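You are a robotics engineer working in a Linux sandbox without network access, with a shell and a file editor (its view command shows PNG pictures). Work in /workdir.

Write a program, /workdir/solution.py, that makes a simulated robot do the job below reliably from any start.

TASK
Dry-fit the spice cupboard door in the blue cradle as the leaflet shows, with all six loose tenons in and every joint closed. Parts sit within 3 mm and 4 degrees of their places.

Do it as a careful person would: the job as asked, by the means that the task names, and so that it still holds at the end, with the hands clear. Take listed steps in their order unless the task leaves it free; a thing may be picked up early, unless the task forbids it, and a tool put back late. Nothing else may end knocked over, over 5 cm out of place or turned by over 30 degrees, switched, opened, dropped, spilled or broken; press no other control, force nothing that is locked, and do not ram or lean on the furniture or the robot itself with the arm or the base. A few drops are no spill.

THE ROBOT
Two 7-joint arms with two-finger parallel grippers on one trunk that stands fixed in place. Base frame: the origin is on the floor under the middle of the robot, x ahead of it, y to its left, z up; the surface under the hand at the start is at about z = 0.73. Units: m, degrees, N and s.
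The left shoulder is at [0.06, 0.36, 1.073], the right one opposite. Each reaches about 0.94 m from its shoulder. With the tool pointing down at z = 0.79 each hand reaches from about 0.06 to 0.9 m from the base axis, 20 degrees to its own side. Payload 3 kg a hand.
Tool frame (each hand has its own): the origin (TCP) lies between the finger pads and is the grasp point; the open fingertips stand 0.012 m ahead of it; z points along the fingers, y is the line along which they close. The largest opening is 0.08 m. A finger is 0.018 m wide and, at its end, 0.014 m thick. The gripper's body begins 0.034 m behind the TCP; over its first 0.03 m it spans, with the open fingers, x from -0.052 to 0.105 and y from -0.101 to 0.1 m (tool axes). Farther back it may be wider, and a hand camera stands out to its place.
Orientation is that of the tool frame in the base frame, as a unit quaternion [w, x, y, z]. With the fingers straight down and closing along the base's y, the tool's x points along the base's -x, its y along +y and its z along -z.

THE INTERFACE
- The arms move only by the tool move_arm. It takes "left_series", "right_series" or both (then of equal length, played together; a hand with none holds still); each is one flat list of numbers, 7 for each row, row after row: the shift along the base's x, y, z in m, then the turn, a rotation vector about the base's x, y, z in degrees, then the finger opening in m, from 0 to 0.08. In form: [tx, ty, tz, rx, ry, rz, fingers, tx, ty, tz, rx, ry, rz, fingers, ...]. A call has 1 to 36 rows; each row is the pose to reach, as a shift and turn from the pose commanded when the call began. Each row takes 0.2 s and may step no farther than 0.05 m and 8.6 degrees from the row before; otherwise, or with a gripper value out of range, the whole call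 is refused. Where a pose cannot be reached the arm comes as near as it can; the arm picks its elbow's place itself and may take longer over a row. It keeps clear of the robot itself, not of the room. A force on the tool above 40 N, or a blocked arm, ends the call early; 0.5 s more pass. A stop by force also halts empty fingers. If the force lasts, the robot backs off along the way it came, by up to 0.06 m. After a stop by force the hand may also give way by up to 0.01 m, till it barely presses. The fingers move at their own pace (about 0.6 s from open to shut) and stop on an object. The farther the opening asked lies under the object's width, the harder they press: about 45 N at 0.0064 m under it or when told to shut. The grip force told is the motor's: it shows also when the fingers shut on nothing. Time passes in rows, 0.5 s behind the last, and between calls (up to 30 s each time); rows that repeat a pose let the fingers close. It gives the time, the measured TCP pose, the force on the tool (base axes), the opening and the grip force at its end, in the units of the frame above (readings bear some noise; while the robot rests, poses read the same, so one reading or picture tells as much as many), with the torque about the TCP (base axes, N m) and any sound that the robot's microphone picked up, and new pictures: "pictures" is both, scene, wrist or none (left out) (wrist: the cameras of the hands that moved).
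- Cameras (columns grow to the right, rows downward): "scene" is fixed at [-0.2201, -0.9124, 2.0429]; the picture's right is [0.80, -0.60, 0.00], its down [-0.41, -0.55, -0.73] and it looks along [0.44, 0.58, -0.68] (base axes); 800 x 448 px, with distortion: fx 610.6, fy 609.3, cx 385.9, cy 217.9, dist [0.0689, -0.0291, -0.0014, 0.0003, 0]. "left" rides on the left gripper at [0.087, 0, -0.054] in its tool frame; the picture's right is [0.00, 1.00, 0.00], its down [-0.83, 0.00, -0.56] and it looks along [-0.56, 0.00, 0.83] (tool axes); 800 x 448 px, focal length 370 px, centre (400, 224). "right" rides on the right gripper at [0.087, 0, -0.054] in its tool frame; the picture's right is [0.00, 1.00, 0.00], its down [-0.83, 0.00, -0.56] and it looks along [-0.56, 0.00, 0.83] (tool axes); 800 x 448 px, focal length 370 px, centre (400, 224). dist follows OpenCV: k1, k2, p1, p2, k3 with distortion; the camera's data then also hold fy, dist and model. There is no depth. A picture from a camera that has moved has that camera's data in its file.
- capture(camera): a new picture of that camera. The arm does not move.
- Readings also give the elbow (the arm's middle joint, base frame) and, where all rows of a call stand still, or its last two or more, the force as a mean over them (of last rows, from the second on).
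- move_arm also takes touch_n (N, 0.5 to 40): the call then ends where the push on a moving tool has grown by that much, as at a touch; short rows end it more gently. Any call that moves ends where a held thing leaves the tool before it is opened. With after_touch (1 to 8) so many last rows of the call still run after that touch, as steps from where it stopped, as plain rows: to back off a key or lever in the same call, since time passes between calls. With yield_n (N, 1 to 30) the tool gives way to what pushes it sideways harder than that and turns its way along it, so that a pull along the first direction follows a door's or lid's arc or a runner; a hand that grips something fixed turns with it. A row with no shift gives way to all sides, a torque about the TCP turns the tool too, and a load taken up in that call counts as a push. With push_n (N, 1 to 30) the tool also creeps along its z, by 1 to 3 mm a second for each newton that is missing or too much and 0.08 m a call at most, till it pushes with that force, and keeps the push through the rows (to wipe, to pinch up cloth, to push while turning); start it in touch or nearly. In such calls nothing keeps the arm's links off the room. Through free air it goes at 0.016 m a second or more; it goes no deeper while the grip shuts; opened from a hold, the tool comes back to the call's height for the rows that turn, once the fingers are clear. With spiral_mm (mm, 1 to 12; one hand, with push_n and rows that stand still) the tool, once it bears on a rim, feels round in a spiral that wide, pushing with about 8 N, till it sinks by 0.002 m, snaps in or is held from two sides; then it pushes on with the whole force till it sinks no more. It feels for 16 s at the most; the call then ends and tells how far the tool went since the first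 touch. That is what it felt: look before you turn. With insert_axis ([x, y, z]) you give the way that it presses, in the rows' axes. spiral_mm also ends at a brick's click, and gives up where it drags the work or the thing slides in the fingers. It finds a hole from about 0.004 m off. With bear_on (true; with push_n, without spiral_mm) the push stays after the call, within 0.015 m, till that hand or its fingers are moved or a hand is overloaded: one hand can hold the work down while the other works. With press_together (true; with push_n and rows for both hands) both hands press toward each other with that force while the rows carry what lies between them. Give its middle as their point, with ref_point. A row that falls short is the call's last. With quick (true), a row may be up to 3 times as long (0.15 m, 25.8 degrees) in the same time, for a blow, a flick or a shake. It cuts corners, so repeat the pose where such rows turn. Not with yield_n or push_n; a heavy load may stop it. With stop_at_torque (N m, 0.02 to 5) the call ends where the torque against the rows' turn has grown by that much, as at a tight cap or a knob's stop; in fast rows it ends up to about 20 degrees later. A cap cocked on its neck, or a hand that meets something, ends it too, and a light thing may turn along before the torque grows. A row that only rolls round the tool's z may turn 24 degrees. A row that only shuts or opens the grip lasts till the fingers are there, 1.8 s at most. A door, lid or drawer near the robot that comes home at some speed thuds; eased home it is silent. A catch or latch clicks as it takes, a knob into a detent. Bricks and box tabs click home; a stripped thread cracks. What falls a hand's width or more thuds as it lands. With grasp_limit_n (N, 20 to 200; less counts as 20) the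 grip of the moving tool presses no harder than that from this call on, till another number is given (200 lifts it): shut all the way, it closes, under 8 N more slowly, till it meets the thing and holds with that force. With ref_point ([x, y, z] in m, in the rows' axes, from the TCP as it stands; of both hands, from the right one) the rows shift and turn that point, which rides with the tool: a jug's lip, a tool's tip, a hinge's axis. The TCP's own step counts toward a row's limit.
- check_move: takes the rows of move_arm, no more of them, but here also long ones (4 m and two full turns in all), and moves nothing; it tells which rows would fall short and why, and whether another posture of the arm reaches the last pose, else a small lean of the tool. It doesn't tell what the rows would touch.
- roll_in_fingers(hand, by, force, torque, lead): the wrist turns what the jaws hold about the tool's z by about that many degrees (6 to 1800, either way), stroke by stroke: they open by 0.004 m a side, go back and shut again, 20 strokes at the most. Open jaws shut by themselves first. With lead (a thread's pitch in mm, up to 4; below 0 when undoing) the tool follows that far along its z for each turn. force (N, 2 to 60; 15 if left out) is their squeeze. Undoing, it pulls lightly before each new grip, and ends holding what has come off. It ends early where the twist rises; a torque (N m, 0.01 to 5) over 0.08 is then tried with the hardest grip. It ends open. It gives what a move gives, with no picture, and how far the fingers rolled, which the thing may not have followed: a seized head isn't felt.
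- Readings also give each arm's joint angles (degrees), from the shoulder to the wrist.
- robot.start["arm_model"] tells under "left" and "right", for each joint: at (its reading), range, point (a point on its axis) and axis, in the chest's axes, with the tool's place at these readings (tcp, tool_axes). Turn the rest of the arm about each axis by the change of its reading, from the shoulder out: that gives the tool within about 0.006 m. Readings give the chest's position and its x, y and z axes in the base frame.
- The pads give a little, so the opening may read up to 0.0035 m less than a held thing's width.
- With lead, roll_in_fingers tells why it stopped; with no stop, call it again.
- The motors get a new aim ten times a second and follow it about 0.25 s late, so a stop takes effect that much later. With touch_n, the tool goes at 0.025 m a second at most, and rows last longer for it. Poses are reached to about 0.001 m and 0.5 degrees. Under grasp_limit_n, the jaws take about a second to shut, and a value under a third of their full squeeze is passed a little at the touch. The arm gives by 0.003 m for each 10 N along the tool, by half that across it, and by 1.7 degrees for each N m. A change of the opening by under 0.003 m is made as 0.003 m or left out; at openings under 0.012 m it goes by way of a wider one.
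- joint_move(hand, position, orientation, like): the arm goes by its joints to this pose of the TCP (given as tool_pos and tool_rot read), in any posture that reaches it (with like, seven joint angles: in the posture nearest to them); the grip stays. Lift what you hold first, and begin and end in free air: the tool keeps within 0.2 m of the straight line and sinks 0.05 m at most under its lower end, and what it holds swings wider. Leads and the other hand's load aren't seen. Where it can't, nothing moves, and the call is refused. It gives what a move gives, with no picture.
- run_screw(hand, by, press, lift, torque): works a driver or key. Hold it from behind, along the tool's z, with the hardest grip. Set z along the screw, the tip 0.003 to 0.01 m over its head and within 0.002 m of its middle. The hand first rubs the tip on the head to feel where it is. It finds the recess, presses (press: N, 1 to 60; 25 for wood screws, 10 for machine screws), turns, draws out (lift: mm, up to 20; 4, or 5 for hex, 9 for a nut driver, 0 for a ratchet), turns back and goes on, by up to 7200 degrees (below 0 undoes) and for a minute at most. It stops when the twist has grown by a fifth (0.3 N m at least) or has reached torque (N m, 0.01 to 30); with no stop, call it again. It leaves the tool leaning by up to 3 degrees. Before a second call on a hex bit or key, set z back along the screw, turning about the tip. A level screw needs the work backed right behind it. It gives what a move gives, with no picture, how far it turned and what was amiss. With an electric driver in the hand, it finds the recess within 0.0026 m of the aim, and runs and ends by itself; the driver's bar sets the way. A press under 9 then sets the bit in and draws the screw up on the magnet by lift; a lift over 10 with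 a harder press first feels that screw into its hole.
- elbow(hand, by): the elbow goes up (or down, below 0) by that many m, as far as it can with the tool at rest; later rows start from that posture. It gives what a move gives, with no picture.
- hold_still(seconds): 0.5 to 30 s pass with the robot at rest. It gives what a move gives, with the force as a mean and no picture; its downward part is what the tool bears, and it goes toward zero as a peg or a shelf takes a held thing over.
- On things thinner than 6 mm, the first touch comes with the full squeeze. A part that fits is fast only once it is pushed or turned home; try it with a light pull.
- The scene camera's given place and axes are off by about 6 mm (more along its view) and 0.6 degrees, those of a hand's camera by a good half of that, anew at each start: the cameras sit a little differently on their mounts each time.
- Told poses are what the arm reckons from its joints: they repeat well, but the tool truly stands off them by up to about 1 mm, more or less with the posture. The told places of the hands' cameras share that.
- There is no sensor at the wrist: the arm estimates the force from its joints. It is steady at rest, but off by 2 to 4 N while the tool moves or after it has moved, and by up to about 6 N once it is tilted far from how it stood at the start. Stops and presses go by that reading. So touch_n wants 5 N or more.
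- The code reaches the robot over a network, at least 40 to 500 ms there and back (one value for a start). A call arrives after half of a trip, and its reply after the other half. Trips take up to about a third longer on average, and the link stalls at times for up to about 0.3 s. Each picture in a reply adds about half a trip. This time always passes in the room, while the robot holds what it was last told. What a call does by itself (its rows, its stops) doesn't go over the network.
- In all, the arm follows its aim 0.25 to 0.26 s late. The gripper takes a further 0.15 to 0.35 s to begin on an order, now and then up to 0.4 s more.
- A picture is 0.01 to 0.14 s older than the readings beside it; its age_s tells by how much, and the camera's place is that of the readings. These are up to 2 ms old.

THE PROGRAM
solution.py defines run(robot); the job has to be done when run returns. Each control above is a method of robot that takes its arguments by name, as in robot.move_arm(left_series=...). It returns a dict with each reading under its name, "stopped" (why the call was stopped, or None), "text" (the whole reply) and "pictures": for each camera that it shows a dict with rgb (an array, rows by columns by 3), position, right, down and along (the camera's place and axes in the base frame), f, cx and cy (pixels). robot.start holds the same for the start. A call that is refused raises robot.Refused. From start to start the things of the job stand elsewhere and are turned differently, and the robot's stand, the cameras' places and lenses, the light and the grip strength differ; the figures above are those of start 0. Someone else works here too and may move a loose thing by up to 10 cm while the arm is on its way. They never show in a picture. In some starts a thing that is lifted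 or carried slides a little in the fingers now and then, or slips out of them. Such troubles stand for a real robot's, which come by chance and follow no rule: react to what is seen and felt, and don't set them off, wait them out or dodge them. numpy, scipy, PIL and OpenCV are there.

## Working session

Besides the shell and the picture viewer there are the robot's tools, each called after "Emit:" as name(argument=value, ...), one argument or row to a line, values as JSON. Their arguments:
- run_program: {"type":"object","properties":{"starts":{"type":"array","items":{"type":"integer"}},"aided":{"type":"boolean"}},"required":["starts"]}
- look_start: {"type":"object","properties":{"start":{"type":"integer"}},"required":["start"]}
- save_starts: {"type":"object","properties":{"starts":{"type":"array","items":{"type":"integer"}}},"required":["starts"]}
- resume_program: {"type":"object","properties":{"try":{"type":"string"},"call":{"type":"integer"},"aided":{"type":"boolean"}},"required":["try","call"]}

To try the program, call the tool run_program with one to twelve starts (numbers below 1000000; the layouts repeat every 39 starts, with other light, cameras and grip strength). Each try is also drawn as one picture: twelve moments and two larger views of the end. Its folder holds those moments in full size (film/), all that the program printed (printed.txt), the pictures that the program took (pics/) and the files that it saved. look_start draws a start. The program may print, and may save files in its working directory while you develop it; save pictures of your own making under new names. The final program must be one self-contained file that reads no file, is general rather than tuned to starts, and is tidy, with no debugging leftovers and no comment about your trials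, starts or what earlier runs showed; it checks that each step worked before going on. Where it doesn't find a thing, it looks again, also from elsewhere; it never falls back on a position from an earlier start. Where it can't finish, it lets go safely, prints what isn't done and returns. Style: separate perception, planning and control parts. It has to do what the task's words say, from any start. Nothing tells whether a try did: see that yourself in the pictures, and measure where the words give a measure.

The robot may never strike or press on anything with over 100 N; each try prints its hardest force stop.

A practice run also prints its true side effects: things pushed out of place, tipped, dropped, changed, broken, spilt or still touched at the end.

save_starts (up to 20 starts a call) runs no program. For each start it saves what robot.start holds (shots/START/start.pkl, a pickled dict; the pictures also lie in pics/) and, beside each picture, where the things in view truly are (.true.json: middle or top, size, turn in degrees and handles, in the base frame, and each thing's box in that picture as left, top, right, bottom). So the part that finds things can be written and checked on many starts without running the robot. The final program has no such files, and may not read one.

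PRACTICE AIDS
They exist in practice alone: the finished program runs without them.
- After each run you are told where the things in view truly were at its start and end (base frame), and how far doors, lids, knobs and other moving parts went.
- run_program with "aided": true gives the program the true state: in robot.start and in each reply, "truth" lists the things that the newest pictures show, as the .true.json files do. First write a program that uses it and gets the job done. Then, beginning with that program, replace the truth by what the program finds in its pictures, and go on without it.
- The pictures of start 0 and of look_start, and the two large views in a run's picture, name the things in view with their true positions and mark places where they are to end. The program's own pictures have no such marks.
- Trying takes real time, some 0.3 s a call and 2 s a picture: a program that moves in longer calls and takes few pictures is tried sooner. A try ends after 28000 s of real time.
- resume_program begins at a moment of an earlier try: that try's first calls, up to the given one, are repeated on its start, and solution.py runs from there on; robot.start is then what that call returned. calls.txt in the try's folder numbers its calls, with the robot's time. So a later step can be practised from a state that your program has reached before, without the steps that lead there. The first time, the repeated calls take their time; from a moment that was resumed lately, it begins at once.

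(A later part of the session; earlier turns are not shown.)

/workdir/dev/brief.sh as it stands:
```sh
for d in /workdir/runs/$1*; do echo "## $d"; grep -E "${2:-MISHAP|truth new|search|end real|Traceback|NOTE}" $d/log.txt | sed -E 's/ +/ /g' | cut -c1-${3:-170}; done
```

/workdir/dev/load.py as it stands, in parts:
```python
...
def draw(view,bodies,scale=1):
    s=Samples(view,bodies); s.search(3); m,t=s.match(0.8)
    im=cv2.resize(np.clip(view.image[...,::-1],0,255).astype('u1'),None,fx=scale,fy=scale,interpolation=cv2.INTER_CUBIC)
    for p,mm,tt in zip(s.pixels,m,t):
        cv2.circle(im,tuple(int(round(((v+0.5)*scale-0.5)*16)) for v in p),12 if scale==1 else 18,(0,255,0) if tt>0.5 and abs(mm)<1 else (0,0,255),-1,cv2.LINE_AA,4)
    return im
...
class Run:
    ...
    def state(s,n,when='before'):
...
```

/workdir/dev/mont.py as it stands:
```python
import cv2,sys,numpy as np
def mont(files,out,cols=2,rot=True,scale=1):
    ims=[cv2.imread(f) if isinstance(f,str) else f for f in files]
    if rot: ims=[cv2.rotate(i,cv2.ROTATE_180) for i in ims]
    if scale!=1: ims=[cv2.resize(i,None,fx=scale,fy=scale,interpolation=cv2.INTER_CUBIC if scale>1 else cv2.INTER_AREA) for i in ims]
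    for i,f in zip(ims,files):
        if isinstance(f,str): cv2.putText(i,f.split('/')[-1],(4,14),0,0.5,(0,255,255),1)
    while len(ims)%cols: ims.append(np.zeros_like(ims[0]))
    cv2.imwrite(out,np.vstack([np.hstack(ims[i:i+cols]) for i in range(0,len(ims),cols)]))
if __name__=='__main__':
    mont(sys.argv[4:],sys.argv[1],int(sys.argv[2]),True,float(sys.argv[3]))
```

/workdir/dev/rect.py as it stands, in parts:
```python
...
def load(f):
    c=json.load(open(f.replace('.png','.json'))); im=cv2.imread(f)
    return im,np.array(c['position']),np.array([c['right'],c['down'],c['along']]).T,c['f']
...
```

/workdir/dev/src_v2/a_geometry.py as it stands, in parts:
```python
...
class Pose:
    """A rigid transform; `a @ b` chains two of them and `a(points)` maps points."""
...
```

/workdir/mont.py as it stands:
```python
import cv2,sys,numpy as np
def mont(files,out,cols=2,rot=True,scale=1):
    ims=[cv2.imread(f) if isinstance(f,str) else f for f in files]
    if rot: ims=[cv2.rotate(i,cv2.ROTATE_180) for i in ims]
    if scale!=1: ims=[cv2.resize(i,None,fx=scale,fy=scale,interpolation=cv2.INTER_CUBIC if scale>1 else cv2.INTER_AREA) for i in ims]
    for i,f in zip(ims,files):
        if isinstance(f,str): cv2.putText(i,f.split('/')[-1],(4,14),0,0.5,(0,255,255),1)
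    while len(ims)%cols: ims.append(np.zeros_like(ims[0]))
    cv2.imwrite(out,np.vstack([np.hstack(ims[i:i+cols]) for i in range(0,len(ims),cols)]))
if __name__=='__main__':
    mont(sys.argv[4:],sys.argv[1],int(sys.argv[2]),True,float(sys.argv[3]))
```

Emit:
run_program(
  starts=[190,173,195,197,198,201,203,204,205,206,207,208],
  aided=true,
)

```text
start 190: the program ran to its end; ended at 995 s after 475 calls; force stops 0; side effects: none; picture: runs/019_start190/film.png
truly, at the start (base frame, m): grooved stile middle [0.595, -0.04, 0.765], turned -90.0 degrees; grooved stile middle [0.665, -0.04, 0.765], turned -90.0 degrees; end rail middle [0.681, 0.159, 0.801], turned 0.0 degrees; twin groove rail middle [0.609, 0.325, 0.801], turned -49.0 degrees; end rail middle [0.709, 0.293, 0.801], turned 26.0 degrees; painted door panel middle [0.772, -0.33, 0.812], turned -90.0 degrees; painted door panel middle [0.832, -0.33, 0.812], turned -90.0 degrees; loose tenon middle [0.605, -0.285, 0.763], turned -90.0 degrees; loose tenon middle [0.605, -0.332, 0.763], turned -90.0 degrees; loose tenon middle [0.605, -0.379, 0.763], turned -90.0 degrees; loose tenon middle [0.66, -0.285, 0.763], turned -90.0 degrees; loose tenon middle [0.66, -0.332, 0.763], turned -90.0 degrees; loose tenon middle [0.66, -0.379, 0.763], turned -90.0 degrees; door kit board middle [0.725, -0.04, 0.75], turned -90.0 degrees; door cradle middle [0.785, -0.04, 0.757], turned -90.0 degrees; electric cross screwdriver middle [0.979, -0.267, 0.889], turned -90.0 degrees
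truly, at the end (base frame, m): grooved stile middle [0.785, -0.039, 0.773], turned -90.0 degrees; grooved stile middle [0.784, -0.039, 0.943], turned -90.0 degrees; end rail middle [0.784, -0.18, 0.858], turned 90.0 degrees; twin groove rail middle [0.784, -0.039, 0.858], turned 90.0 degrees; end rail middle [0.785, 0.102, 0.858], turned -90.0 degrees; painted door panel middle [0.784, 0.032, 0.857], turned -90.0 degrees; painted door panel middle [0.785, -0.109, 0.857], turned -90.0 degrees
truly, parts that move: way bar (green end pushed in: it drives in; red: o slides from -5 (shut) to 5 (open) mm: 5 at the start, 5 to 5 on the way, 5 at the end; electric cross screwdriver shaft turns from 0 (shut) to 360 (open) degrees: 0 at the start, 0 to 0 on the way, 0 at the end
Trying anew: the left arm was stopped: stopped in row 11 (left hand): the held thing left the tool; the commanded pose is now the measured one.
The door is dry-fitted in the cradle.

start 173: the program ran to its end; ended at 1027 s after 510 calls; force stops 0; side effects: none; picture: runs/019_start173/film.png
truly, at the start (base frame, m): grooved stile middle [0.545, 0.16, 0.765], turned -90.0 degrees; grooved stile middle [0.615, 0.16, 0.765], turned -90.0 degrees; end rail middle [0.731, 0.504, 0.801], turned -61.0 degrees; twin groove rail middle [0.649, 0.522, 0.801], turned -9.0 degrees; end rail middle [0.53, 0.427, 0.801], turned 70.0 degrees; painted door panel middle [0.722, -0.13, 0.812], turned -90.0 degrees; painted door panel middle [0.782, -0.13, 0.812], turned -90.0 degrees; loose tenon middle [0.555, -0.085, 0.763], turned -90.0 degrees; loose tenon middle [0.555, -0.132, 0.763], turned -90.0 degrees; loose tenon middle [0.555, -0.179, 0.763], turned -90.0 degrees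; loose tenon middle [0.61, -0.085, 0.763], turned -90.0 degrees; loose tenon middle [0.61, -0.132, 0.763], turned -90.0 degrees; loose tenon middle [0.61, -0.179, 0.763], turned -90.0 degrees; electric cross screwdriver middle [0.929, -0.067, 0.889], turned -90.0 degrees; cross screwdriver middle [0.93, -0.151, 0.831], turned -90.0 degrees; way bar (green end pushed in: it drives in; red: o middle [0.924, -0.067, 0.838], slid to 0.005 (shut -0.005, open 0.005)
truly, at the end (base frame, m): grooved stile middle [0.734, 0.16, 0.773], turned -90.0 degrees; grooved stile middle [0.734, 0.16, 0.943], turned -90.0 degrees; end rail middle [0.735, 0.301, 0.858], turned -90.0 degrees; twin groove rail middle [0.735, 0.16, 0.858], turned -90.0 degrees; end rail middle [0.734, 0.019, 0.858], turned 90.0 degrees; painted door panel middle [0.734, 0.231, 0.857], turned -90.0 degrees; painted door panel middle [0.734, 0.091, 0.857], turned -90.0 degrees
truly, parts that move: way bar (green end pushed in: it drives in; red: o slides from -5 (shut) to 5 (open) mm: 5 at the start, 5 to 5 on the way, 5 at the end; electric cross screwdriver shaft turns from 0 (shut) to 360 (open) degrees: 0 at the start, 0 to 0 on the way, 0 at the end
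Trying anew: the top stile doesn't go into its place.
The door is dry-fitted in the cradle.

start 195: the program ran to its end; ended at 706 s after 412 calls; force stops 0; side effects: none; picture: runs/019_start195/film.png
truly, at the start (base frame, m): grooved stile middle [0.495, 0.06, 0.765], turned -90.0 degrees; grooved stile middle [0.565, 0.06, 0.765], turned -90.0 degrees; end rail middle [0.439, 0.0, 0.801], turned -150.0 degrees; twin groove rail middle [0.513, 0.421, 0.801], turned -59.0 degrees; end rail middle [0.793, 0.17, 0.801], turned 50.0 degrees; painted door panel middle [0.672, -0.23, 0.812], turned -90.0 degrees; painted door panel middle [0.732, -0.23, 0.812], turned -90.0 degrees; loose tenon middle [0.505, -0.185, 0.763], turned -90.0 degrees; loose tenon middle [0.505, -0.232, 0.763], turned -90.0 degrees; loose tenon middle [0.505, -0.279, 0.763], turned -90.0 degrees; loose tenon middle [0.56, -0.185, 0.763], turned -90.0 degrees; loose tenon middle [0.56, -0.232, 0.763], turned -90.0 degrees; loose tenon middle [0.56, -0.279, 0.763], turned -90.0 degrees; door kit board middle [0.625, 0.06, 0.75], turned -90.0 degrees; door cradle middle [0.685, 0.06, 0.757], turned -90.0 degrees
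truly, at the end (base frame, m): grooved stile middle [0.685, 0.061, 0.773], turned -90.0 degrees; grooved stile middle [0.685, 0.06, 0.943], turned -90.0 degrees; end rail middle [0.685, -0.08, 0.858], turned 90.0 degrees; twin groove rail middle [0.686, 0.06, 0.858], turned -90.0 degrees; end rail middle [0.686, 0.202, 0.858], turned -90.0 degrees; painted door panel middle [0.686, 0.13, 0.857], turned -90.0 degrees; painted door panel middle [0.685, -0.01, 0.857], turned -90.0 degrees
truly, parts that move: way bar (green end pushed in: it drives in; red: o slides from -5 (shut) to 5 (open) mm: 5 at the start, 5 to 5 on the way, 5 at the end
The door is dry-fitted in the cradle.

start 197: the program ran to its end; ended at 827 s after 333 calls; force stops 1, the hardest at 40 N; side effects: none; picture: runs/019_start197/film.png
truly, at the start (base frame, m): grooved stile middle [0.545, 0.06, 0.765], turned -90.0 degrees; grooved stile middle [0.615, 0.06, 0.765], turned -90.0 degrees; end rail middle [0.686, 0.424, 0.801], turned -158.0 degrees; twin groove rail middle [0.795, 0.385, 0.801], turned -144.0 degrees; end rail middle [0.551, 0.406, 0.801], turned 89.0 degrees; painted door panel middle [0.722, -0.23, 0.812], turned -90.0 degrees; painted door panel middle [0.782, -0.23, 0.812], turned -90.0 degrees; loose tenon middle [0.555, -0.185, 0.763], turned -90.0 degrees; loose tenon middle [0.555, -0.232, 0.763], turned -90.0 degrees; loose tenon middle [0.555, -0.279, 0.763], turned -90.0 degrees; loose tenon middle [0.61, -0.185, 0.763], turned -90.0 degrees; loose tenon middle [0.61, -0.232, 0.763], turned -90.0 degrees; loose tenon middle [0.61, -0.279, 0.763], turned -90.0 degrees; door kit board middle [0.675, 0.06, 0.75], turned -90.0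 degrees; door cradle middle [0.735, 0.06, 0.757], turned -90.0 degrees
truly, at the end (base frame, m): grooved stile middle [0.735, 0.061, 0.773], turned -90.0 degrees; grooved stile middle [0.545, 0.059, 0.765], turned -90.0 degrees; end rail middle [0.735, -0.079, 0.858], turned 90.0 degrees; twin groove rail middle [0.659, 0.151, 0.759], turned -177.0 degrees; end rail middle [0.736, 0.203, 0.858], turned -90.0 degrees; painted door panel middle [0.782, -0.23, 0.812], turned -90.0 degrees; loose tenon middle [0.735, 0.061, 0.795], turned -90.0 degrees; loose tenon middle [0.61, -0.185, 0.763], turned -90.0 degrees; loose tenon middle [0.61, -0.232, 0.763], turned -90.0 degrees; loose tenon middle [0.61, -0.279, 0.763], turned -90.0 degrees
truly, parts that move: way bar (green end pushed in: it drives in; red: o slides from -5 (shut) to 5 (open) mm: 5 at the start, 5 to 5 on the way, 5 at the end
Trying anew: the left arm was stopped: stopped in row 7 (left hand): the held thing left the tool; the commanded pose is now the measured one.
Trying anew: the left arm was stopped: stopped in row 16 (left hand): the held thing left the tool; the commanded pose is now the measured one.
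Trying anew: the right arm was stopped: stopped in row 12 (right hand): the held thing left the tool; the commanded pose is now the measured one.
Trying anew: the left arm was stopped: stopped in row 5 (left hand): the force on the tool passed its limit at 40 N (the readings are from after the stop); the commanded pose is now the measured one.
Trying anew: the left arm was stopped: stopped in row 6 (left hand): the held thing left the tool; the commanded pose is now the measured one.
Trying anew: no way is seen to get the middle rail into place.
Trying anew: no way is seen to get the middle rail into place.
Not done: no way is seen to get the middle rail into place; the middle rail isn't fitted; the left panel isn't fitted; the right panel isn't fitted; the upper left tenon isn't fitted; the upper middle tenon isn't fitted; the upper right tenon isn't fitted; the top stile isn't fitted.

start 198: the program ran to its end; ended at 894 s after 431 calls; force stops 0; side effects: none; picture: runs/019_start198/film.png
truly, at the start (base frame, m): grooved stile middle [0.445, 0.16, 0.765], turned -90.0 degrees; grooved stile middle [0.515, 0.16, 0.765], turned -90.0 degrees; end rail middle [0.563, 0.518, 0.801], turned -111.0 degrees; twin groove rail middle [0.412, 0.399, 0.801], turned 130.0 degrees; end rail middle [0.747, 0.259, 0.801], turned -66.0 degrees; painted door panel middle [0.622, -0.13, 0.812], turned -90.0 degrees; painted door panel middle [0.682, -0.13, 0.812], turned -90.0 degrees; loose tenon middle [0.455, -0.085, 0.763], turned -90.0 degrees; loose tenon middle [0.455, -0.132, 0.763], turned -90.0 degrees; loose tenon middle [0.455, -0.179, 0.763], turned -90.0 degrees; loose tenon middle [0.51, -0.085, 0.763], turned -90.0 degrees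; loose tenon middle [0.51, -0.132, 0.763], turned -90.0 degrees; loose tenon middle [0.51, -0.179, 0.763], turned -90.0 degrees; door kit board middle [0.575, 0.16, 0.75], turned -90.0 degrees; door cradle middle [0.635, 0.16, 0.757], turned -90.0 degrees; electric cross screwdriver middle [0.829, -0.067, 0.889], turned -90.0 degrees
truly, at the end (base frame, m): grooved stile middle [0.635, 0.161, 0.773], turned -90.0 degrees; grooved stile middle [0.635, 0.161, 0.943], turned -90.0 degrees; end rail middle [0.635, 0.02, 0.858], turned 90.0 degrees; twin groove rail middle [0.635, 0.161, 0.858], turned 90.0 degrees; end rail middle [0.635, 0.303, 0.858], turned -90.0 degrees; painted door panel middle [0.635, 0.232, 0.857], turned -90.0 degrees; painted door panel middle [0.635, 0.091, 0.857], turned -90.0 degrees
truly, parts that move: way bar (green end pushed in: it drives in; red: o slides from -5 (shut) to 5 (open) mm: 5 at the start, 5 to 5 on the way, 5 at the end; electric cross screwdriver shaft turns from 0 (shut) to 360 (open) degrees: 0 at the start, 0 to 0 on the way, 0 at the end
Trying anew: the right hand doesn't get to its place.
The door is dry-fitted in the cradle.

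start 201: the program ran to its end; ended at 705 s after 408 calls; force stops 0; side effects: none; picture: runs/019_start201/film.png
truly, at the start (base frame, m): grooved stile middle [0.437, -0.112, 0.761], turned 92.0 degrees; grooved stile middle [0.565, 0.06, 0.765], turned -90.0 degrees; end rail middle [0.463, 0.101, 0.801], turned -14.0 degrees; twin groove rail middle [0.5, 0.243, 0.801], turned -144.0 degrees; end rail middle [0.44, 0.252, 0.801], turned -77.0 degrees; painted door panel middle [0.672, -0.23, 0.812], turned -90.0 degrees; painted door panel middle [0.732, -0.23, 0.812], turned -90.0 degrees; loose tenon middle [0.505, -0.185, 0.763], turned -90.0 degrees; loose tenon middle [0.505, -0.232, 0.763], turned -90.0 degrees; loose tenon middle [0.505, -0.279, 0.763], turned -90.0 degrees; loose tenon middle [0.56, -0.185, 0.763], turned -90.0 degrees; loose tenon middle [0.56, -0.232, 0.763], turned -90.0 degrees; loose tenon middle [0.56, -0.279, 0.763], turned -90.0 degrees; door cradle middle [0.685, 0.06, 0.757], turned -90.0 degrees; door kit board middle [0.625, 0.06, 0.75], turned -90.0 degrees; door leaflet middle [0.951, 0.245, 0.863], turned -87.0 degrees
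truly, at the end (base frame, m): grooved stile middle [0.685, 0.06, 0.773], turned 90.0 degrees; grooved stile middle [0.685, 0.06, 0.943], turned -90.0 degrees; end rail middle [0.686, 0.201, 0.858], turned -90.0 degrees; twin groove rail middle [0.685, 0.06, 0.858], turned 89.0 degrees; end rail middle [0.685, -0.081, 0.858], turned 90.0 degrees; painted door panel middle [0.686, 0.131, 0.857], turned -90.0 degrees; painted door panel middle [0.685, -0.01, 0.857], turned -90.0 degrees
truly, parts that move: way bar (green end pushed in: it drives in; red: o slides from -5 (shut) to 5 (open) mm: 5 at the start, 5 to 5 on the way, 5 at the end; electric cross screwdriver shaft turns from 0 (shut) to 360 (open) degrees: 0 at the start, 0 to 0 on the way, 0 at the end
The door is dry-fitted in the cradle.

start 203: the program ran to its end; ended at 968 s after 434 calls; force stops 0; side effects: none; picture: runs/019_start203/film.png
truly, at the start (base frame, m): grooved stile middle [0.445, 0.01, 0.765], turned -90.0 degrees; grooved stile middle [0.515, 0.01, 0.765], turned -90.0 degrees; end rail middle [0.386, 0.26, 0.801], turned -76.0 degrees; twin groove rail middle [0.624, 0.381, 0.801], turned -148.0 degrees; end rail middle [0.734, 0.116, 0.801], turned -176.0 degrees; painted door panel middle [0.622, -0.28, 0.812], turned -90.0 degrees; painted door panel middle [0.682, -0.28, 0.812], turned -90.0 degrees; loose tenon middle [0.455, -0.235, 0.763], turned -90.0 degrees; loose tenon middle [0.455, -0.282, 0.763], turned -90.0 degrees; loose tenon middle [0.455, -0.329, 0.763], turned -90.0 degrees; loose tenon middle [0.51, -0.235, 0.763], turned -90.0 degrees; loose tenon middle [0.51, -0.282, 0.763], turned -90.0 degrees; loose tenon middle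 [0.51, -0.329, 0.763], turned -90.0 degrees; door cradle middle [0.635, 0.01, 0.757], turned -90.0 degrees; door kit board middle [0.575, 0.01, 0.75], turned -90.0 degrees; door leaflet middle [0.894, 0.164, 0.863], turned -88.0 degrees
truly, at the end (base frame, m): grooved stile middle [0.635, 0.011, 0.773], turned -90.0 degrees; grooved stile middle [0.635, 0.011, 0.943], turned -90.0 degrees; end rail middle [0.635, 0.151, 0.858], turned -90.0 degrees; twin groove rail middle [0.635, 0.01, 0.858], turned 90.0 degrees; end rail middle [0.635, -0.131, 0.858], turned 90.0 degrees; painted door panel middle [0.635, 0.08, 0.857], turned -90.0 degrees; painted door panel middle [0.635, -0.06, 0.857], turned -90.0 degrees
truly, parts that move: way bar (green end pushed in: it drives in; red: o slides from -5 (shut) to 5 (open) mm: 5 at the start, 5 to 5 on the way, 5 at the end; electric cross screwdriver shaft turns from 0 (shut) to 360 (open) degrees: 0 at the start, 0 to 0 on the way, 0 at the end
Trying anew: the left arm was stopped: stopped in row 16 (left hand): the held thing left the tool; the commanded pose is now the measured one.
The door is dry-fitted in the cradle.

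start 204: the program ran to its end; ended at 698 s after 408 calls; force stops 0; side effects: none; picture: runs/019_start204/film.png
truly, at the start (base frame, m): grooved stile middle [0.787, 0.125, 0.761], turned -96.0 degrees; grooved stile middle [0.565, 0.06, 0.765], turned -90.0 degrees; end rail middle [0.724, 0.37, 0.801], turned 52.0 degrees; twin groove rail middle [0.456, 0.334, 0.801], turned -74.0 degrees; end rail middle [0.461, 0.248, 0.801], turned 20.0 degrees; painted door panel middle [0.672, -0.23, 0.812], turned -90.0 degrees; painted door panel middle [0.732, -0.23, 0.812], turned -90.0 degrees; loose tenon middle [0.505, -0.185, 0.763], turned -90.0 degrees; loose tenon middle [0.505, -0.232, 0.763], turned -90.0 degrees; loose tenon middle [0.505, -0.279, 0.763], turned -90.0 degrees; loose tenon middle [0.56, -0.185, 0.763], turned -90.0 degrees; loose tenon middle [0.56, -0.232, 0.763], turned -90.0 degrees; loose tenon middle [0.56, -0.279, 0.763], turned -90.0 degrees; door kit board middle [0.625, 0.06, 0.75], turned -90.0 degrees; door cradle middle [0.685, 0.06, 0.757], turned -90.0 degrees; cross screwdriver middle [0.88, -0.251, 0.831], turned -90.0 degrees
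truly, at the end (base frame, m): grooved stile middle [0.685, 0.06, 0.773], turned -90.0 degrees; grooved stile middle [0.685, 0.061, 0.943], turned -90.0 degrees; end rail middle [0.686, 0.201, 0.858], turned -90.0 degrees; twin groove rail middle [0.685, 0.061, 0.858], turned -89.0 degrees; end rail middle [0.685, -0.081, 0.858], turned 90.0 degrees; painted door panel middle [0.685, 0.131, 0.857], turned -91.0 degrees; painted door panel middle [0.685, -0.009, 0.857], turned -90.0 degrees
truly, parts that move: way bar (green end pushed in: it drives in; red: o slides from -5 (shut) to 5 (open) mm: 5 at the start, 5 to 5 on the way, 5 at the end
The door is dry-fitted in the cradle.

start 205: the program ran to its end; ended at 726 s after 418 calls; force stops 0; side effects: none; picture: runs/019_start205/film.png
truly, at the start (base frame, m): grooved stile middle [0.437, 0.02, 0.761], turned 94.0 degrees; grooved stile middle [0.565, 0.11, 0.765], turned -90.0 degrees; end rail middle [0.444, 0.289, 0.801], turned -175.0 degrees; twin groove rail middle [0.698, 0.434, 0.801], turned -25.0 degrees; end rail middle [0.576, 0.326, 0.801], turned -8.0 degrees; painted door panel middle [0.675, -0.18, 0.812], turned -90.0 degrees; painted door panel middle [0.735, -0.18, 0.812], turned -90.0 degrees; loose tenon middle [0.505, -0.135, 0.763], turned -90.0 degrees; loose tenon middle [0.505, -0.182, 0.763], turned -90.0 degrees; loose tenon middle [0.505, -0.229, 0.763], turned -90.0 degrees; loose tenon middle [0.56, -0.135, 0.763], turned -90.0 degrees; loose tenon middle [0.56, -0.182, 0.763], turned -90.0 degrees; loose tenon middle [0.56, -0.229, 0.763], turned -90.0 degrees; door cradle middle [0.685, 0.11, 0.757], turned -90.0 degrees; door kit board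 middle [0.625, 0.11, 0.75], turned -90.0 degrees; electric cross screwdriver middle [0.879, -0.117, 0.889], turned -90.0 degrees
truly, at the end (base frame, m): grooved stile middle [0.685, 0.109, 0.773], turned 90.0 degrees; grooved stile middle [0.684, 0.109, 0.943], turned -90.0 degrees; end rail middle [0.685, -0.032, 0.858], turned 90.0 degrees; twin groove rail middle [0.685, 0.109, 0.858], turned -90.0 degrees; end rail middle [0.685, 0.251, 0.858], turned -90.0 degrees; painted door panel middle [0.685, 0.179, 0.857], turned -90.0 degrees; painted door panel middle [0.685, 0.039, 0.857], turned -90.0 degrees
truly, parts that move: way bar (green end pushed in: it drives in; red: o slides from -5 (shut) to 5 (open) mm: 5 at the start, 5 to 5 on the way, 5 at the end; electric cross screwdriver shaft turns from 0 (shut) to 360 (open) degrees: 0 at the start, 0 to 0 on the way, 0 at the end
The door is dry-fitted in the cradle.

start 206: the program ran to its end; ended at 707 s after 415 calls; force stops 0; side effects: none; picture: runs/019_start206/film.png
truly, at the start (base frame, m): grooved stile middle [0.496, -0.135, 0.761], turned -90.0 degrees; grooved stile middle [0.615, -0.04, 0.765], turned -90.0 degrees; end rail middle [0.562, 0.03, 0.801], turned 135.0 degrees; twin groove rail middle [0.505, 0.24, 0.801], turned -21.0 degrees; end rail middle [0.811, 0.172, 0.801], turned 0.0 degrees; painted door panel middle [0.722, -0.33, 0.812], turned -90.0 degrees; painted door panel middle [0.782, -0.33, 0.812], turned -90.0 degrees; loose tenon middle [0.555, -0.285, 0.763], turned -90.0 degrees; loose tenon middle [0.555, -0.332, 0.763], turned -90.0 degrees; loose tenon middle [0.555, -0.379, 0.763], turned -90.0 degrees; loose tenon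 middle [0.61, -0.285, 0.763], turned -90.0 degrees; loose tenon middle [0.61, -0.332, 0.763], turned -90.0 degrees; loose tenon middle [0.61, -0.379, 0.763], turned -90.0 degrees; door kit board middle [0.675, -0.04, 0.75], turned -90.0 degrees; door cradle middle [0.735, -0.04, 0.757], turned -90.0 degrees
truly, at the end (base frame, m): grooved stile middle [0.735, -0.04, 0.773], turned -90.0 degrees; grooved stile middle [0.735, -0.039, 0.943], turned -90.0 degrees; end rail middle [0.736, -0.18, 0.858], turned 90.0 degrees; twin groove rail middle [0.735, -0.039, 0.858], turned -90.0 degrees; end rail middle [0.735, 0.102, 0.858], turned -90.0 degrees; painted door panel middle [0.736, 0.031, 0.857], turned -90.0 degrees; painted door panel middle [0.735, -0.11, 0.857], turned -90.0 degrees
truly, parts that move: way bar (green end pushed in: it drives in; red: o slides from -5 (shut) to 5 (open) mm: 5 at the start, 5 to 5 on the way, 5 at the end; electric cross screwdriver shaft turns from 0 (shut) to 360 (open) degrees: 0 at the start, 0 to 0 on the way, 0 at the end
The door is dry-fitted in the cradle.

start 207: the program ran to its end; ended at 860 s after 493 calls; force stops 0; side effects: none; picture: runs/019_start207/film.png
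truly, at the start (base frame, m): grooved stile middle [0.545, 0.01, 0.765], turned -90.0 degrees; grooved stile middle [0.615, 0.01, 0.765], turned -90.0 degrees; end rail middle [0.517, 0.264, 0.801], turned 87.0 degrees; twin groove rail middle [0.822, 0.213, 0.801], turned 2.0 degrees; end rail middle [0.725, 0.347, 0.801], turned 8.0 degrees; painted door panel middle [0.722, -0.28, 0.812], turned -90.0 degrees; painted door panel middle [0.782, -0.28, 0.812], turned -90.0 degrees; loose tenon middle [0.555, -0.235, 0.763], turned -90.0 degrees; loose tenon middle [0.555, -0.282, 0.763], turned -90.0 degrees; loose tenon middle [0.555, -0.329, 0.763], turned -90.0 degrees; loose tenon middle [0.61, -0.235, 0.763], turned -90.0 degrees; loose tenon middle [0.61, -0.282, 0.763], turned -90.0 degrees; loose tenon middle [0.61, -0.329, 0.763], turned -90.0 degrees; door kit board middle [0.675, 0.01, 0.75], turned -90.0 degrees; door cradle middle [0.735, 0.01, 0.757], turned -90.0 degrees
truly, at the end (base frame, m): grooved stile middle [0.735, 0.009, 0.773], turned -90.0 degrees; grooved stile middle [0.735, 0.009, 0.943], turned -90.0 degrees; end rail middle [0.736, -0.132, 0.858], turned 90.0 degrees; twin groove rail middle [0.736, 0.009, 0.858], turned -90.0 degrees; end rail middle [0.736, 0.151, 0.858], turned -90.0 degrees; painted door panel middle [0.735, 0.08, 0.857], turned -90.0 degrees; painted door panel middle [0.736, -0.062, 0.857], turned -90.0 degrees
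truly, parts that move: way bar (green end pushed in: it drives in; red: o slides from -5 (shut) to 5 (open) mm: 5 at the start, 5 to 5 on the way, 5 at the end; electric cross screwdriver shaft turns from 0 (shut) to 360 (open) degrees: 0 at the start, 0 to 0 on the way, 0 at the end
Trying anew: the top stile doesn't go into its place.
The door is dry-fitted in the cradle.

start 208: the program ran to its end; ended at 685 s after 381 calls; force stops 0; side effects: none; picture: runs/019_start208/film.png
truly, at the start (base frame, m): grooved stile middle [0.27, -0.116, 0.752], turned 89.0 degrees; grooved stile middle [0.415, 0.06, 0.765], turned -90.0 degrees; twin groove rail middle [0.445, 0.424, 0.801], turned -161.0 degrees; end rail middle [0.344, 0.005, 0.801], turned 74.0 degrees; painted door panel middle [0.522, -0.23, 0.812], turned -90.0 degrees; painted door panel middle [0.582, -0.23, 0.812], turned -90.0 degrees; loose tenon middle [0.355, -0.185, 0.763], turned -90.0 degrees; loose tenon middle [0.355, -0.232, 0.763], turned -90.0 degrees; loose tenon middle [0.355, -0.279, 0.763], turned -90.0 degrees; loose tenon middle [0.41, -0.185, 0.763], turned -90.0 degrees; loose tenon middle [0.41, -0.232, 0.763], turned -90.0 degrees; loose tenon middle [0.41, -0.279, 0.763], turned -90.0 degrees; door cradle middle [0.535, 0.06, 0.757], turned -90.0 degrees; cross screwdriver middle [0.73, -0.251, 0.831], turned -90.0 degrees; door kit board middle [0.475, 0.06, 0.75], turned -90.0 degrees; electric cross screwdriver middle [0.729, -0.167, 0.889], turned -90.0 degrees
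truly, at the end (base frame, m): grooved stile middle [0.535, 0.059, 0.773], turned 90.0 degrees; grooved stile middle [0.535, 0.059, 0.943], turned -90.0 degrees; end rail middle [0.535, 0.201, 0.858], turned -90.0 degrees; twin groove rail middle [0.535, 0.059, 0.858], turned 90.0 degrees; end rail middle [0.535, -0.081, 0.858], turned 90.0 degrees; painted door panel middle [0.535, 0.129, 0.857], turned -90.0 degrees; painted door panel middle [0.535, -0.011, 0.857], turned -90.0 degrees
truly, parts that move: way bar (green end pushed in: it drives in; red: o slides from -5 (shut) to 5 (open) mm: 5 at the start, 5 to 5 on the way, 5 at the end; electric cross screwdriver shaft turns from 0 (shut) to 360 (open) degrees: 0 at the start, 0 to 0 on the way, 0 at the end
The door is dry-fitted in the cradle.
```

```bash
cd /workdir; cat > dev/show.sh <<'E'
# show.sh RUN FROM TO [width]
awk -v a=$2 -v b=$3 '{ if ($0 ~ /^ *[0-9]+ /) p=($1+0>=a && $1+0<=b); if (p) print }' /workdir/runs/$1/log.txt | sed -E 's/ +/ /g' | cut -c1-${4:-170}
E
bash dev/brief.sh 019_start197 "MISHAP|truth new|search|end real|Traceback|NOTE|===" 200| tail -42
```

```text
 29 === bottom stile at [-190.4 0.1 26.9] -> bottom stile [ 0. 0. 34.5] by left tool [-90. -0. -0.] grasp [0. 0. 8.5] open 42/20/20 cost 0.0 clock 101.7 real 244
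 51 === tenon at [-180. -245. 24.] -> lower left tenon [ 0. 141. 56.] by left tool [-90. 0. 0.] grasp [ 0. 0. 15.7] open 30/8/8 cost 0.0 clock 138.6 real 313
 57 MISHAP the left arm was stopped: stopped in row 7 (left hand): the held thing left the tool; the commanded pose is now the measured one
 57 NOTE recover tenon held [('l', array([-167., -218., 163.]), 0.0)] clock 149.6
 74 search 7 views 8s [('tenon', [-180.0, -244.0, 23.0], 89, 7, ' err[ 0. 1.3 -0.9] yaw-1 tilt0')] missing []
 74 === tenon at [-180. -243.7 23.1] -> lower middle tenon [ 0. 0. 56.] by left tool [-90.9 6.7 -2.2] grasp [ 0. 0. 15.7] open 30/8/8 cost 0.9 clock 181.4 real 383
 99 === tenon at [-180.3 -292.5 24. ] -> lower left tenon [ 0. 141. 56.] by left tool [-90.3 -9.9 0.3] grasp [ 0. 0. 17.1] open 30/8/8 cost 0.4 clock 228.3 real 456
125 === tenon at [-180.2 -339.4 24.1] -> lower right tenon [ 0. -141. 56.] by right tool [89.9 20. -0. ] grasp [ 0. 0. 18.1] open 30/8/8 cost 2.2 clock 269.7 real 520
150 === twin rail at [ 60.1 325.2 63.2] -> middle rail [ 0. 0. 119.5] by left tool [35.6 -0. 0. ] grasp [ 0. 0. 48.5] open 42/20/20 cost 0.0 clock 310.9 real 586
158 MISHAP the left arm was stopped: stopped in row 16 (left hand): the held thing left the tool; the commanded pose is now the measured one
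158 NOTE recover twin rail held [('l', array([ 33., 176., 271.]), 0.0)] clock 327.6
164 truth new: twin groove rail [-51. 206. 24.] 179.0 90
176 search 7 views 7s [('twin rail', [-51.0, 206.0, 24.0], 28, 90, ' err[-0. -0.1 0.3] yaw+29 tilt90')] missing []
176 === twin rail at [-51. 205.9 24.3] -> the other hand [-150. -59.3 170. ] by left tool [-1.4 -0.2 0.1] grasp [-23. 0. 0.] open 42/20/20 cost 6.4 clock 360.5 real 643
181 NOTE hand over twin rail to middle rail at [-150. -59.3 170. ] axes [ 0. -0.8 -0.6] [ 0. 0.8 -0.6]
196 MISHAP the right arm was stopped: stopped in row 12 (right hand): the held thing left the tool; the commanded pose is now the measured one
196 NOTE recover twin rail held [('r', array([ -6., -4., 228.]), 0.0)] clock 419.7
203 truth new: twin groove rail [-77. 91. 20.] -177.0 90
213 search 6 views 5s [('twin rail', [-77.0, 91.0, 21.0], -177, 90, ' err[0.2 0. 0.5] yaw-0 tilt90')] missing []
213 NOTE planning 19s 
213 === top stile at [-120.2 0. 27. ] -> the front notch [-190. 0. 26.5] by left tool [-90.1 -0.1 -0. ] grasp [0. 0. 8.5] open 42/20/20 cost 1.5 clock 453.2 real 769
226 MISHAP the left arm was stopped: stopped in row 5 (left hand): the force on the tool passed its limit at 40 N (the readings are from after the stop); the commanded pose is now the measured one
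226 NOTE recover top stile held [('l', array([-190., -1., 49.]), 20.1)] clock 502.2
228 MISHAP the left arm was stopped: stopped in row 6 (left hand): the held thing left the tool; the commanded pose is now the measured one
228 NOTE recover top stile held [('l', array([-164., -1., 104.]), 0.0)] clock 504.6
234 truth new: grooved stile [-190. -1. 26.] -90.0 180
246 search 7 views 11s [('top stile', [-190.0, -1.0, 27.0], 90, 0, ' err[0.2 0.2 1. ] yaw-0 tilt0')] missing []
246 NOTE planning 22s 
246 === end rail at [-184.3 346.5 62.9] -> left rail [ 0. 141. 119.5] by left tool [-90.6 10. -0. ] grasp [ 0. 0. 49.9] open 42/20/20 cost 2.7 clock 536.4 real 879
275 NOTE planning 21s 
275 === end rail at [-49. 364.9 62.9] -> right rail [ 0. -141. 119.5] by left tool [ 22.6 -10.2 -0.1] grasp [ 0. 0. 49.9] open 42/20/20 cost 2.5 clock 612.0 real 989
303 NOTE planning 32s none
303 MISHAP no way is seen to get the middle rail into place
303 NOTE recover twin rail [('l', array([ 1., -140., 225.]), 39.9)] clock 676.0
317 search 6 views 7s [('twin rail', [-77.0, 91.0, 21.0], -177, 90, ' err[ 0.4 -0.1 0.7] yaw-0 tilt90')] missing []
317 NOTE planning 33s none
317 MISHAP no way is seen to get the middle rail into place
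317 NOTE recover twin rail [('l', array([-102., 66., 230.]), 80.1)] clock 732.1
332 search 6 views 6s [('twin rail', [-77.0, 91.0, 21.0], -177, 90, ' err[ 0.4 -0.2 0.7] yaw-0 tilt90')] missing []
332 NOTE planning 31s none
332 NOTE impasse no way is seen to get the middle rail into place
333 end real 1294 clock 826.7
```

```bash
cd /workdir; n=$(grep "=== top stile" runs/019_start207/log.txt | head -1 | awk '{print $1}'); bash dev/show.sh 019_start207 $n $((n+32)) 150
```

```text
341 === top stile at [-120.3 -0.2 27. ] -> top stile [ 0. 0. 204.5] by left tool [-90. -10. 0.] grasp [0. 0. 9.9] open 42/20/20 cost 0.4 clock 604.5 r
343 look l tcp[-119.9 -1.6 82.8] arm[-1.1 0.2 -0.8] kit 365/0.82
 top stile 210/0.98 at[-120.3 -7.9 27.1] moved[-7.6 0. 0.2 0. 0. 0.1] err[-0.3 -7.9 1.1] yaw+0 tilt0
345 look l tcp[-120.1 -8. 36.4] arm[-1.4 0.2 -0.7] kit 219/0.78
 top stile 221/1.00 at[-120. -7.9 26.9] moved[ 0. -0.3 -0.3 -0. 0. 0. ] err[ 0. -7.9 0.9] yaw+0 tilt0
347 grip 0 gap 20.1 force 40.7
350 look l tcp[ 2.2 0.4 260.6] arm[ 0.3 1.5 -2.2] kit 438/0.97
 HELD top stile 221/0.99 at[ 2.4 0.2 250.7] moved[-0. -0.1 -0. 0. -0.1 -0.1] err[ 0.4 -7.8 1.7] yaw+0 tilt0
352 look r tcp[-210.4 -148.2 384.8] arm[-0.1 -0.7 0.3] kit 739/0.90
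 HELD top stile 178/0.90 at[ 1.5 4.6 249.8] moved[ 4.4 0.8 -0.9 -0.3 -0.3 0.6] err[-0.5 -3.4 0.8] yaw+1 tilt0
 low: panel(0,-70) 25/0.00
354 look l tcp[ 1.3 -4.5 239.3] arm[ 0.5 1.7 -2.1] kit 446/0.94
 HELD top stile 211/1.00 at[ 1.3 -4.7 229.4] moved[-0. -0.1 -0. 0. -0.1 -0.1] err[ 0.3 -6.7 1.4] yaw-0 tilt0
355 look r tcp[-210.7 -148.5 384.6] arm[ 0.3 -0.7 0.2] kit 739/0.88
 HELD top stile 171/0.93 at[ 0.5 -0.9 228.8] moved[ 3.9 0.8 -0.7 -0.4 -0.4 0.7] err[-0.5 -2.9 0.8] yaw+0 tilt0
356 push 8.0 -> 19.6 off [ 0.9 -0.7] F[-0.4, -1.4, 16.7] at [ 1. -4.2]
357 push 26.0 -> 26.6 off [-0.1 -0.2] F[1.1, -1.3, -2.9] at [ 1. -4.2]
358 look l tcp[ 0.6 -4.4 241.3] arm[ 0.4 1.5 -2.1] kit 421/0.98
 HELD top stile 194/0.99 at[ 0.5 -4.7 231.5] moved[ 0. -0. 0. 0. -0.3 -0.1] err[ 0.5 -7.7 1.5] yaw+0 tilt179
359 look r tcp[-210.9 -148.4 384.3] arm[ 0.4 -0.6 0.5] kit 739/0.88
 HELD top stile 172/0.92 at[ -0.1 -0.4 230.4] moved[ 4.3 0.6 -1. -0.7 -0.6 0.7] err[-0.1 -3.4 0.4] yaw+1 tilt179
 low: panel(0,-71) 25/0.32
360 push 8.0 -> 19.5 off [1.5 0.1] F[0.4, 0.1, 14.9] at [ 0.3 -4.6]
361 push 26.0 -> 26.5 off [0.2 0. ] F[0.6, 0.5, -3.4] at [ 0.3 -4.6]
362 look l tcp[ 0.6 -4.8 242. ] arm[ 0.3 1.7 -2.1] kit 420/0.97
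 HELD top stile 197/0.99 at[ 0.5 -5.1 232.1] moved[ 0. -0. 0. 0. -0.6 -0.1] err[ 0.5 -7.1 1.1] yaw+0 tilt179
363 look r tcp[-210.9 -148.5 384.2] arm[ 0.3 -0.4 0.6] kit 739/0.89
 HELD top stile 173/0.92 at[ -0.5 -0.7 231.2] moved[ 4.5 1. -0.9 -0.9 -0.9 0.7] err[-0.5 -2.7 0.2] yaw+1 tilt179
 low: panel(0,-71) 25/0.36
364 push 8.0 -> 18.6 off [ 0.5 -0.5] F[0.0, -0.5, 15.5] at [ 1.9 -5.4]
365 push 26.0 -> 25.8 off [0. 0.1] F[-0.3, -0.3, -2.2] at [ 1.9 -5.4]
366 look l tcp[ 1.9 -5.3 241.4] arm[ 0.2 1.5 -2.3] kit 413/0.98
 HELD top stile 195/1.00 at[ 1.7 -5.7 231.5] moved[ 0. -0. 0. 0. -0.9 -0.1] err[ 0.7 -7.7 1.5] yaw+0 tilt179
367 look r tcp[-210.9 -148.4 384.2] arm[ 0.4 -0.6 0.6] kit 739/0.87
 HELD top stile 173/0.93 at[ 0.9 -1.2 230.8] moved[ 4.4 0.9 -0.6 -1. -1.2 0.7] err[-0.1 -3.2 0.8] yaw+1 tilt179
 low: panel(0,-71) 26/0.35
368 push 8.0 -> 19.7 off [ 0.8 -0.1] F[-0.5, 0.7, 16.2] at [ 1.1 -3.7]
369 push 26.0 -> 26.5 off [0.3 0.7] F[0.0, 1.2, -3.2] at [ 1.1 -3.7]
370 look l tcp[ 1.8 -3.1 241.1] arm[ 0.3 1.9 -2.1] kit 415/0.99
 HELD top stile 205/1.00 at[ 1.6 -3.6 231.3] moved[ 0. -0. 0.1 0. -1. -0. ] err[ 0.6 -7.6 1.3] yaw+0 tilt179
371 look r tcp[-210.8 -148.3 384.1] arm[ 0.4 -0.5 0.7] kit 739/0.89
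 HELD top stile 173/0.92 at[ 0.4 1.1 230.5] moved[ 4.6 1.2 -0.7 -1. -1.3 0.7] err[-0.6 -2.9 0.5] yaw+1 tilt179
 low: panel(0,-71) 26/0.27
372 push 8.0 -> 18.7 off [ 0.7 -0.1] F[1.1, 2.3, 15.2] at [ 0.7 -5.9]
373 push 26.0 -> 26.4 off [-0.3 -0.2] F[1.7, 0.3, -2.7] at [ 0.7 -5.9]
```

```bash
cd /workdir; export OMP_NUM_THREADS=1 OPENBLAS_NUM_THREADS=1; n=$(grep "=== top stile" runs/019_start173/log.txt | head -1 | awk '{print $1}'); bash dev/show.sh 019_start173 $n $((n+17)) 150; cat > dev/t1.py <<'E'
exec(open('/workdir/dev/load.py').read())
r=Run('019_start207')
v,sc,f=r.state(343,'before'); v.arm_error=Pose(*r.looks[343]['arm_error']); a=draw(v,[sc.kit]+sc.parts,2)
v,sc,f=r.state(352,'after'); b=draw(v,[sc.kit]+sc.parts,2)
cv2.imwrite('v/a.png',np.vstack([a,b]))
E
python3 dev/t1.py
```

```text
343 untwist left [ -82. -63. 40. 149. 35. 88. -108.] -> [-26. -45. -0. 151. -0. 74. -72.] [-0.4 -0.2 0. ]
343 === top stile at [-120. 0.2 27. ] -> top stile [ 0. 0. 204.5] by left tool [-90. -0. -0.1] grasp [0. 0. 8.5] open 42/20/20 cost 0.0 clock 707.6 re
345 look l tcp[-118.1 -0.2 80.5] arm[-0.4 1.3 0.3] kit 257/0.75
 top stile 216/1.00 at[-120. 0.2 27. ] moved[ 0. -0. 0. 0. -0. 0.] err[0. 0.2 1. ] yaw+0 tilt0
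347 look l tcp[-118.9 1.2 35.6] arm[0.8 1.9 0.7] kit 161/0.65
 top stile 218/1.00 at[-119.4 0.2 26.8] moved[ 0. -0.5 -0.3 -0. 0. -0. ] err[0.6 0.2 0.8] yaw-0 tilt0
349 grip 0 gap 20.1 force 43.5
352 look l tcp[ 1.4 0.9 258.2] arm[ 0.6 0.9 -1.5] kit 380/0.94
 HELD top stile 214/1.00 at[ 1.6 0.5 249.2] moved[-0. -0.1 -0.6 0. -0. 0. ] err[ 0.6 -0.5 2.2] yaw+0 tilt0
354 look r tcp[-239.7 -169.3 401.6] arm[ 0.5 -1.2 0.8] kit 790/0.87
 SLID HELD top stile 164/0.92 at[ 0.9 0.8 247.9] moved[ 0.2 0.5 -1.8 -0.3 -0.1 -0.1] err[-0.1 -0.2 0.9] yaw+0 tilt0
 low: panel(0,-69) 22/0.18
356 look l tcp[ 1.3 0.5 239. ] arm[ 0.8 1.2 -1.4] kit 387/0.97
 HELD top stile 218/1.00 at[ 1.3 0.2 229.9] moved[ 0. -0.1 -0.6 0. -0.2 0. ] err[0.3 0.2 1.9] yaw+0 tilt179
357 look r tcp[-239.8 -169.4 401.3] arm[ 0.7 -1.1 1.1] kit 791/0.87
 SLID HELD top stile 160/0.95 at[ 0.7 0.3 228.6] moved[ 0.1 0.5 -2. -0.4 -0.1 -0.1] err[-0.3 0.3 0.6] yaw+0 tilt179
358 push 8.0 -> 10.1 off [0.4 0.4] F[0.8, 1.6, 4.1] at [0.5 0.5]
359 push -3.0 -> 9.8 off [0.6 0.7] F[-0.7, 3.1, 20.6] at [0.5 0.5]
360 push 9.3 -> 10.1 off [0.4 0.1] F[0.8, 2.1, 1.9] at [0.5 0.5]
```

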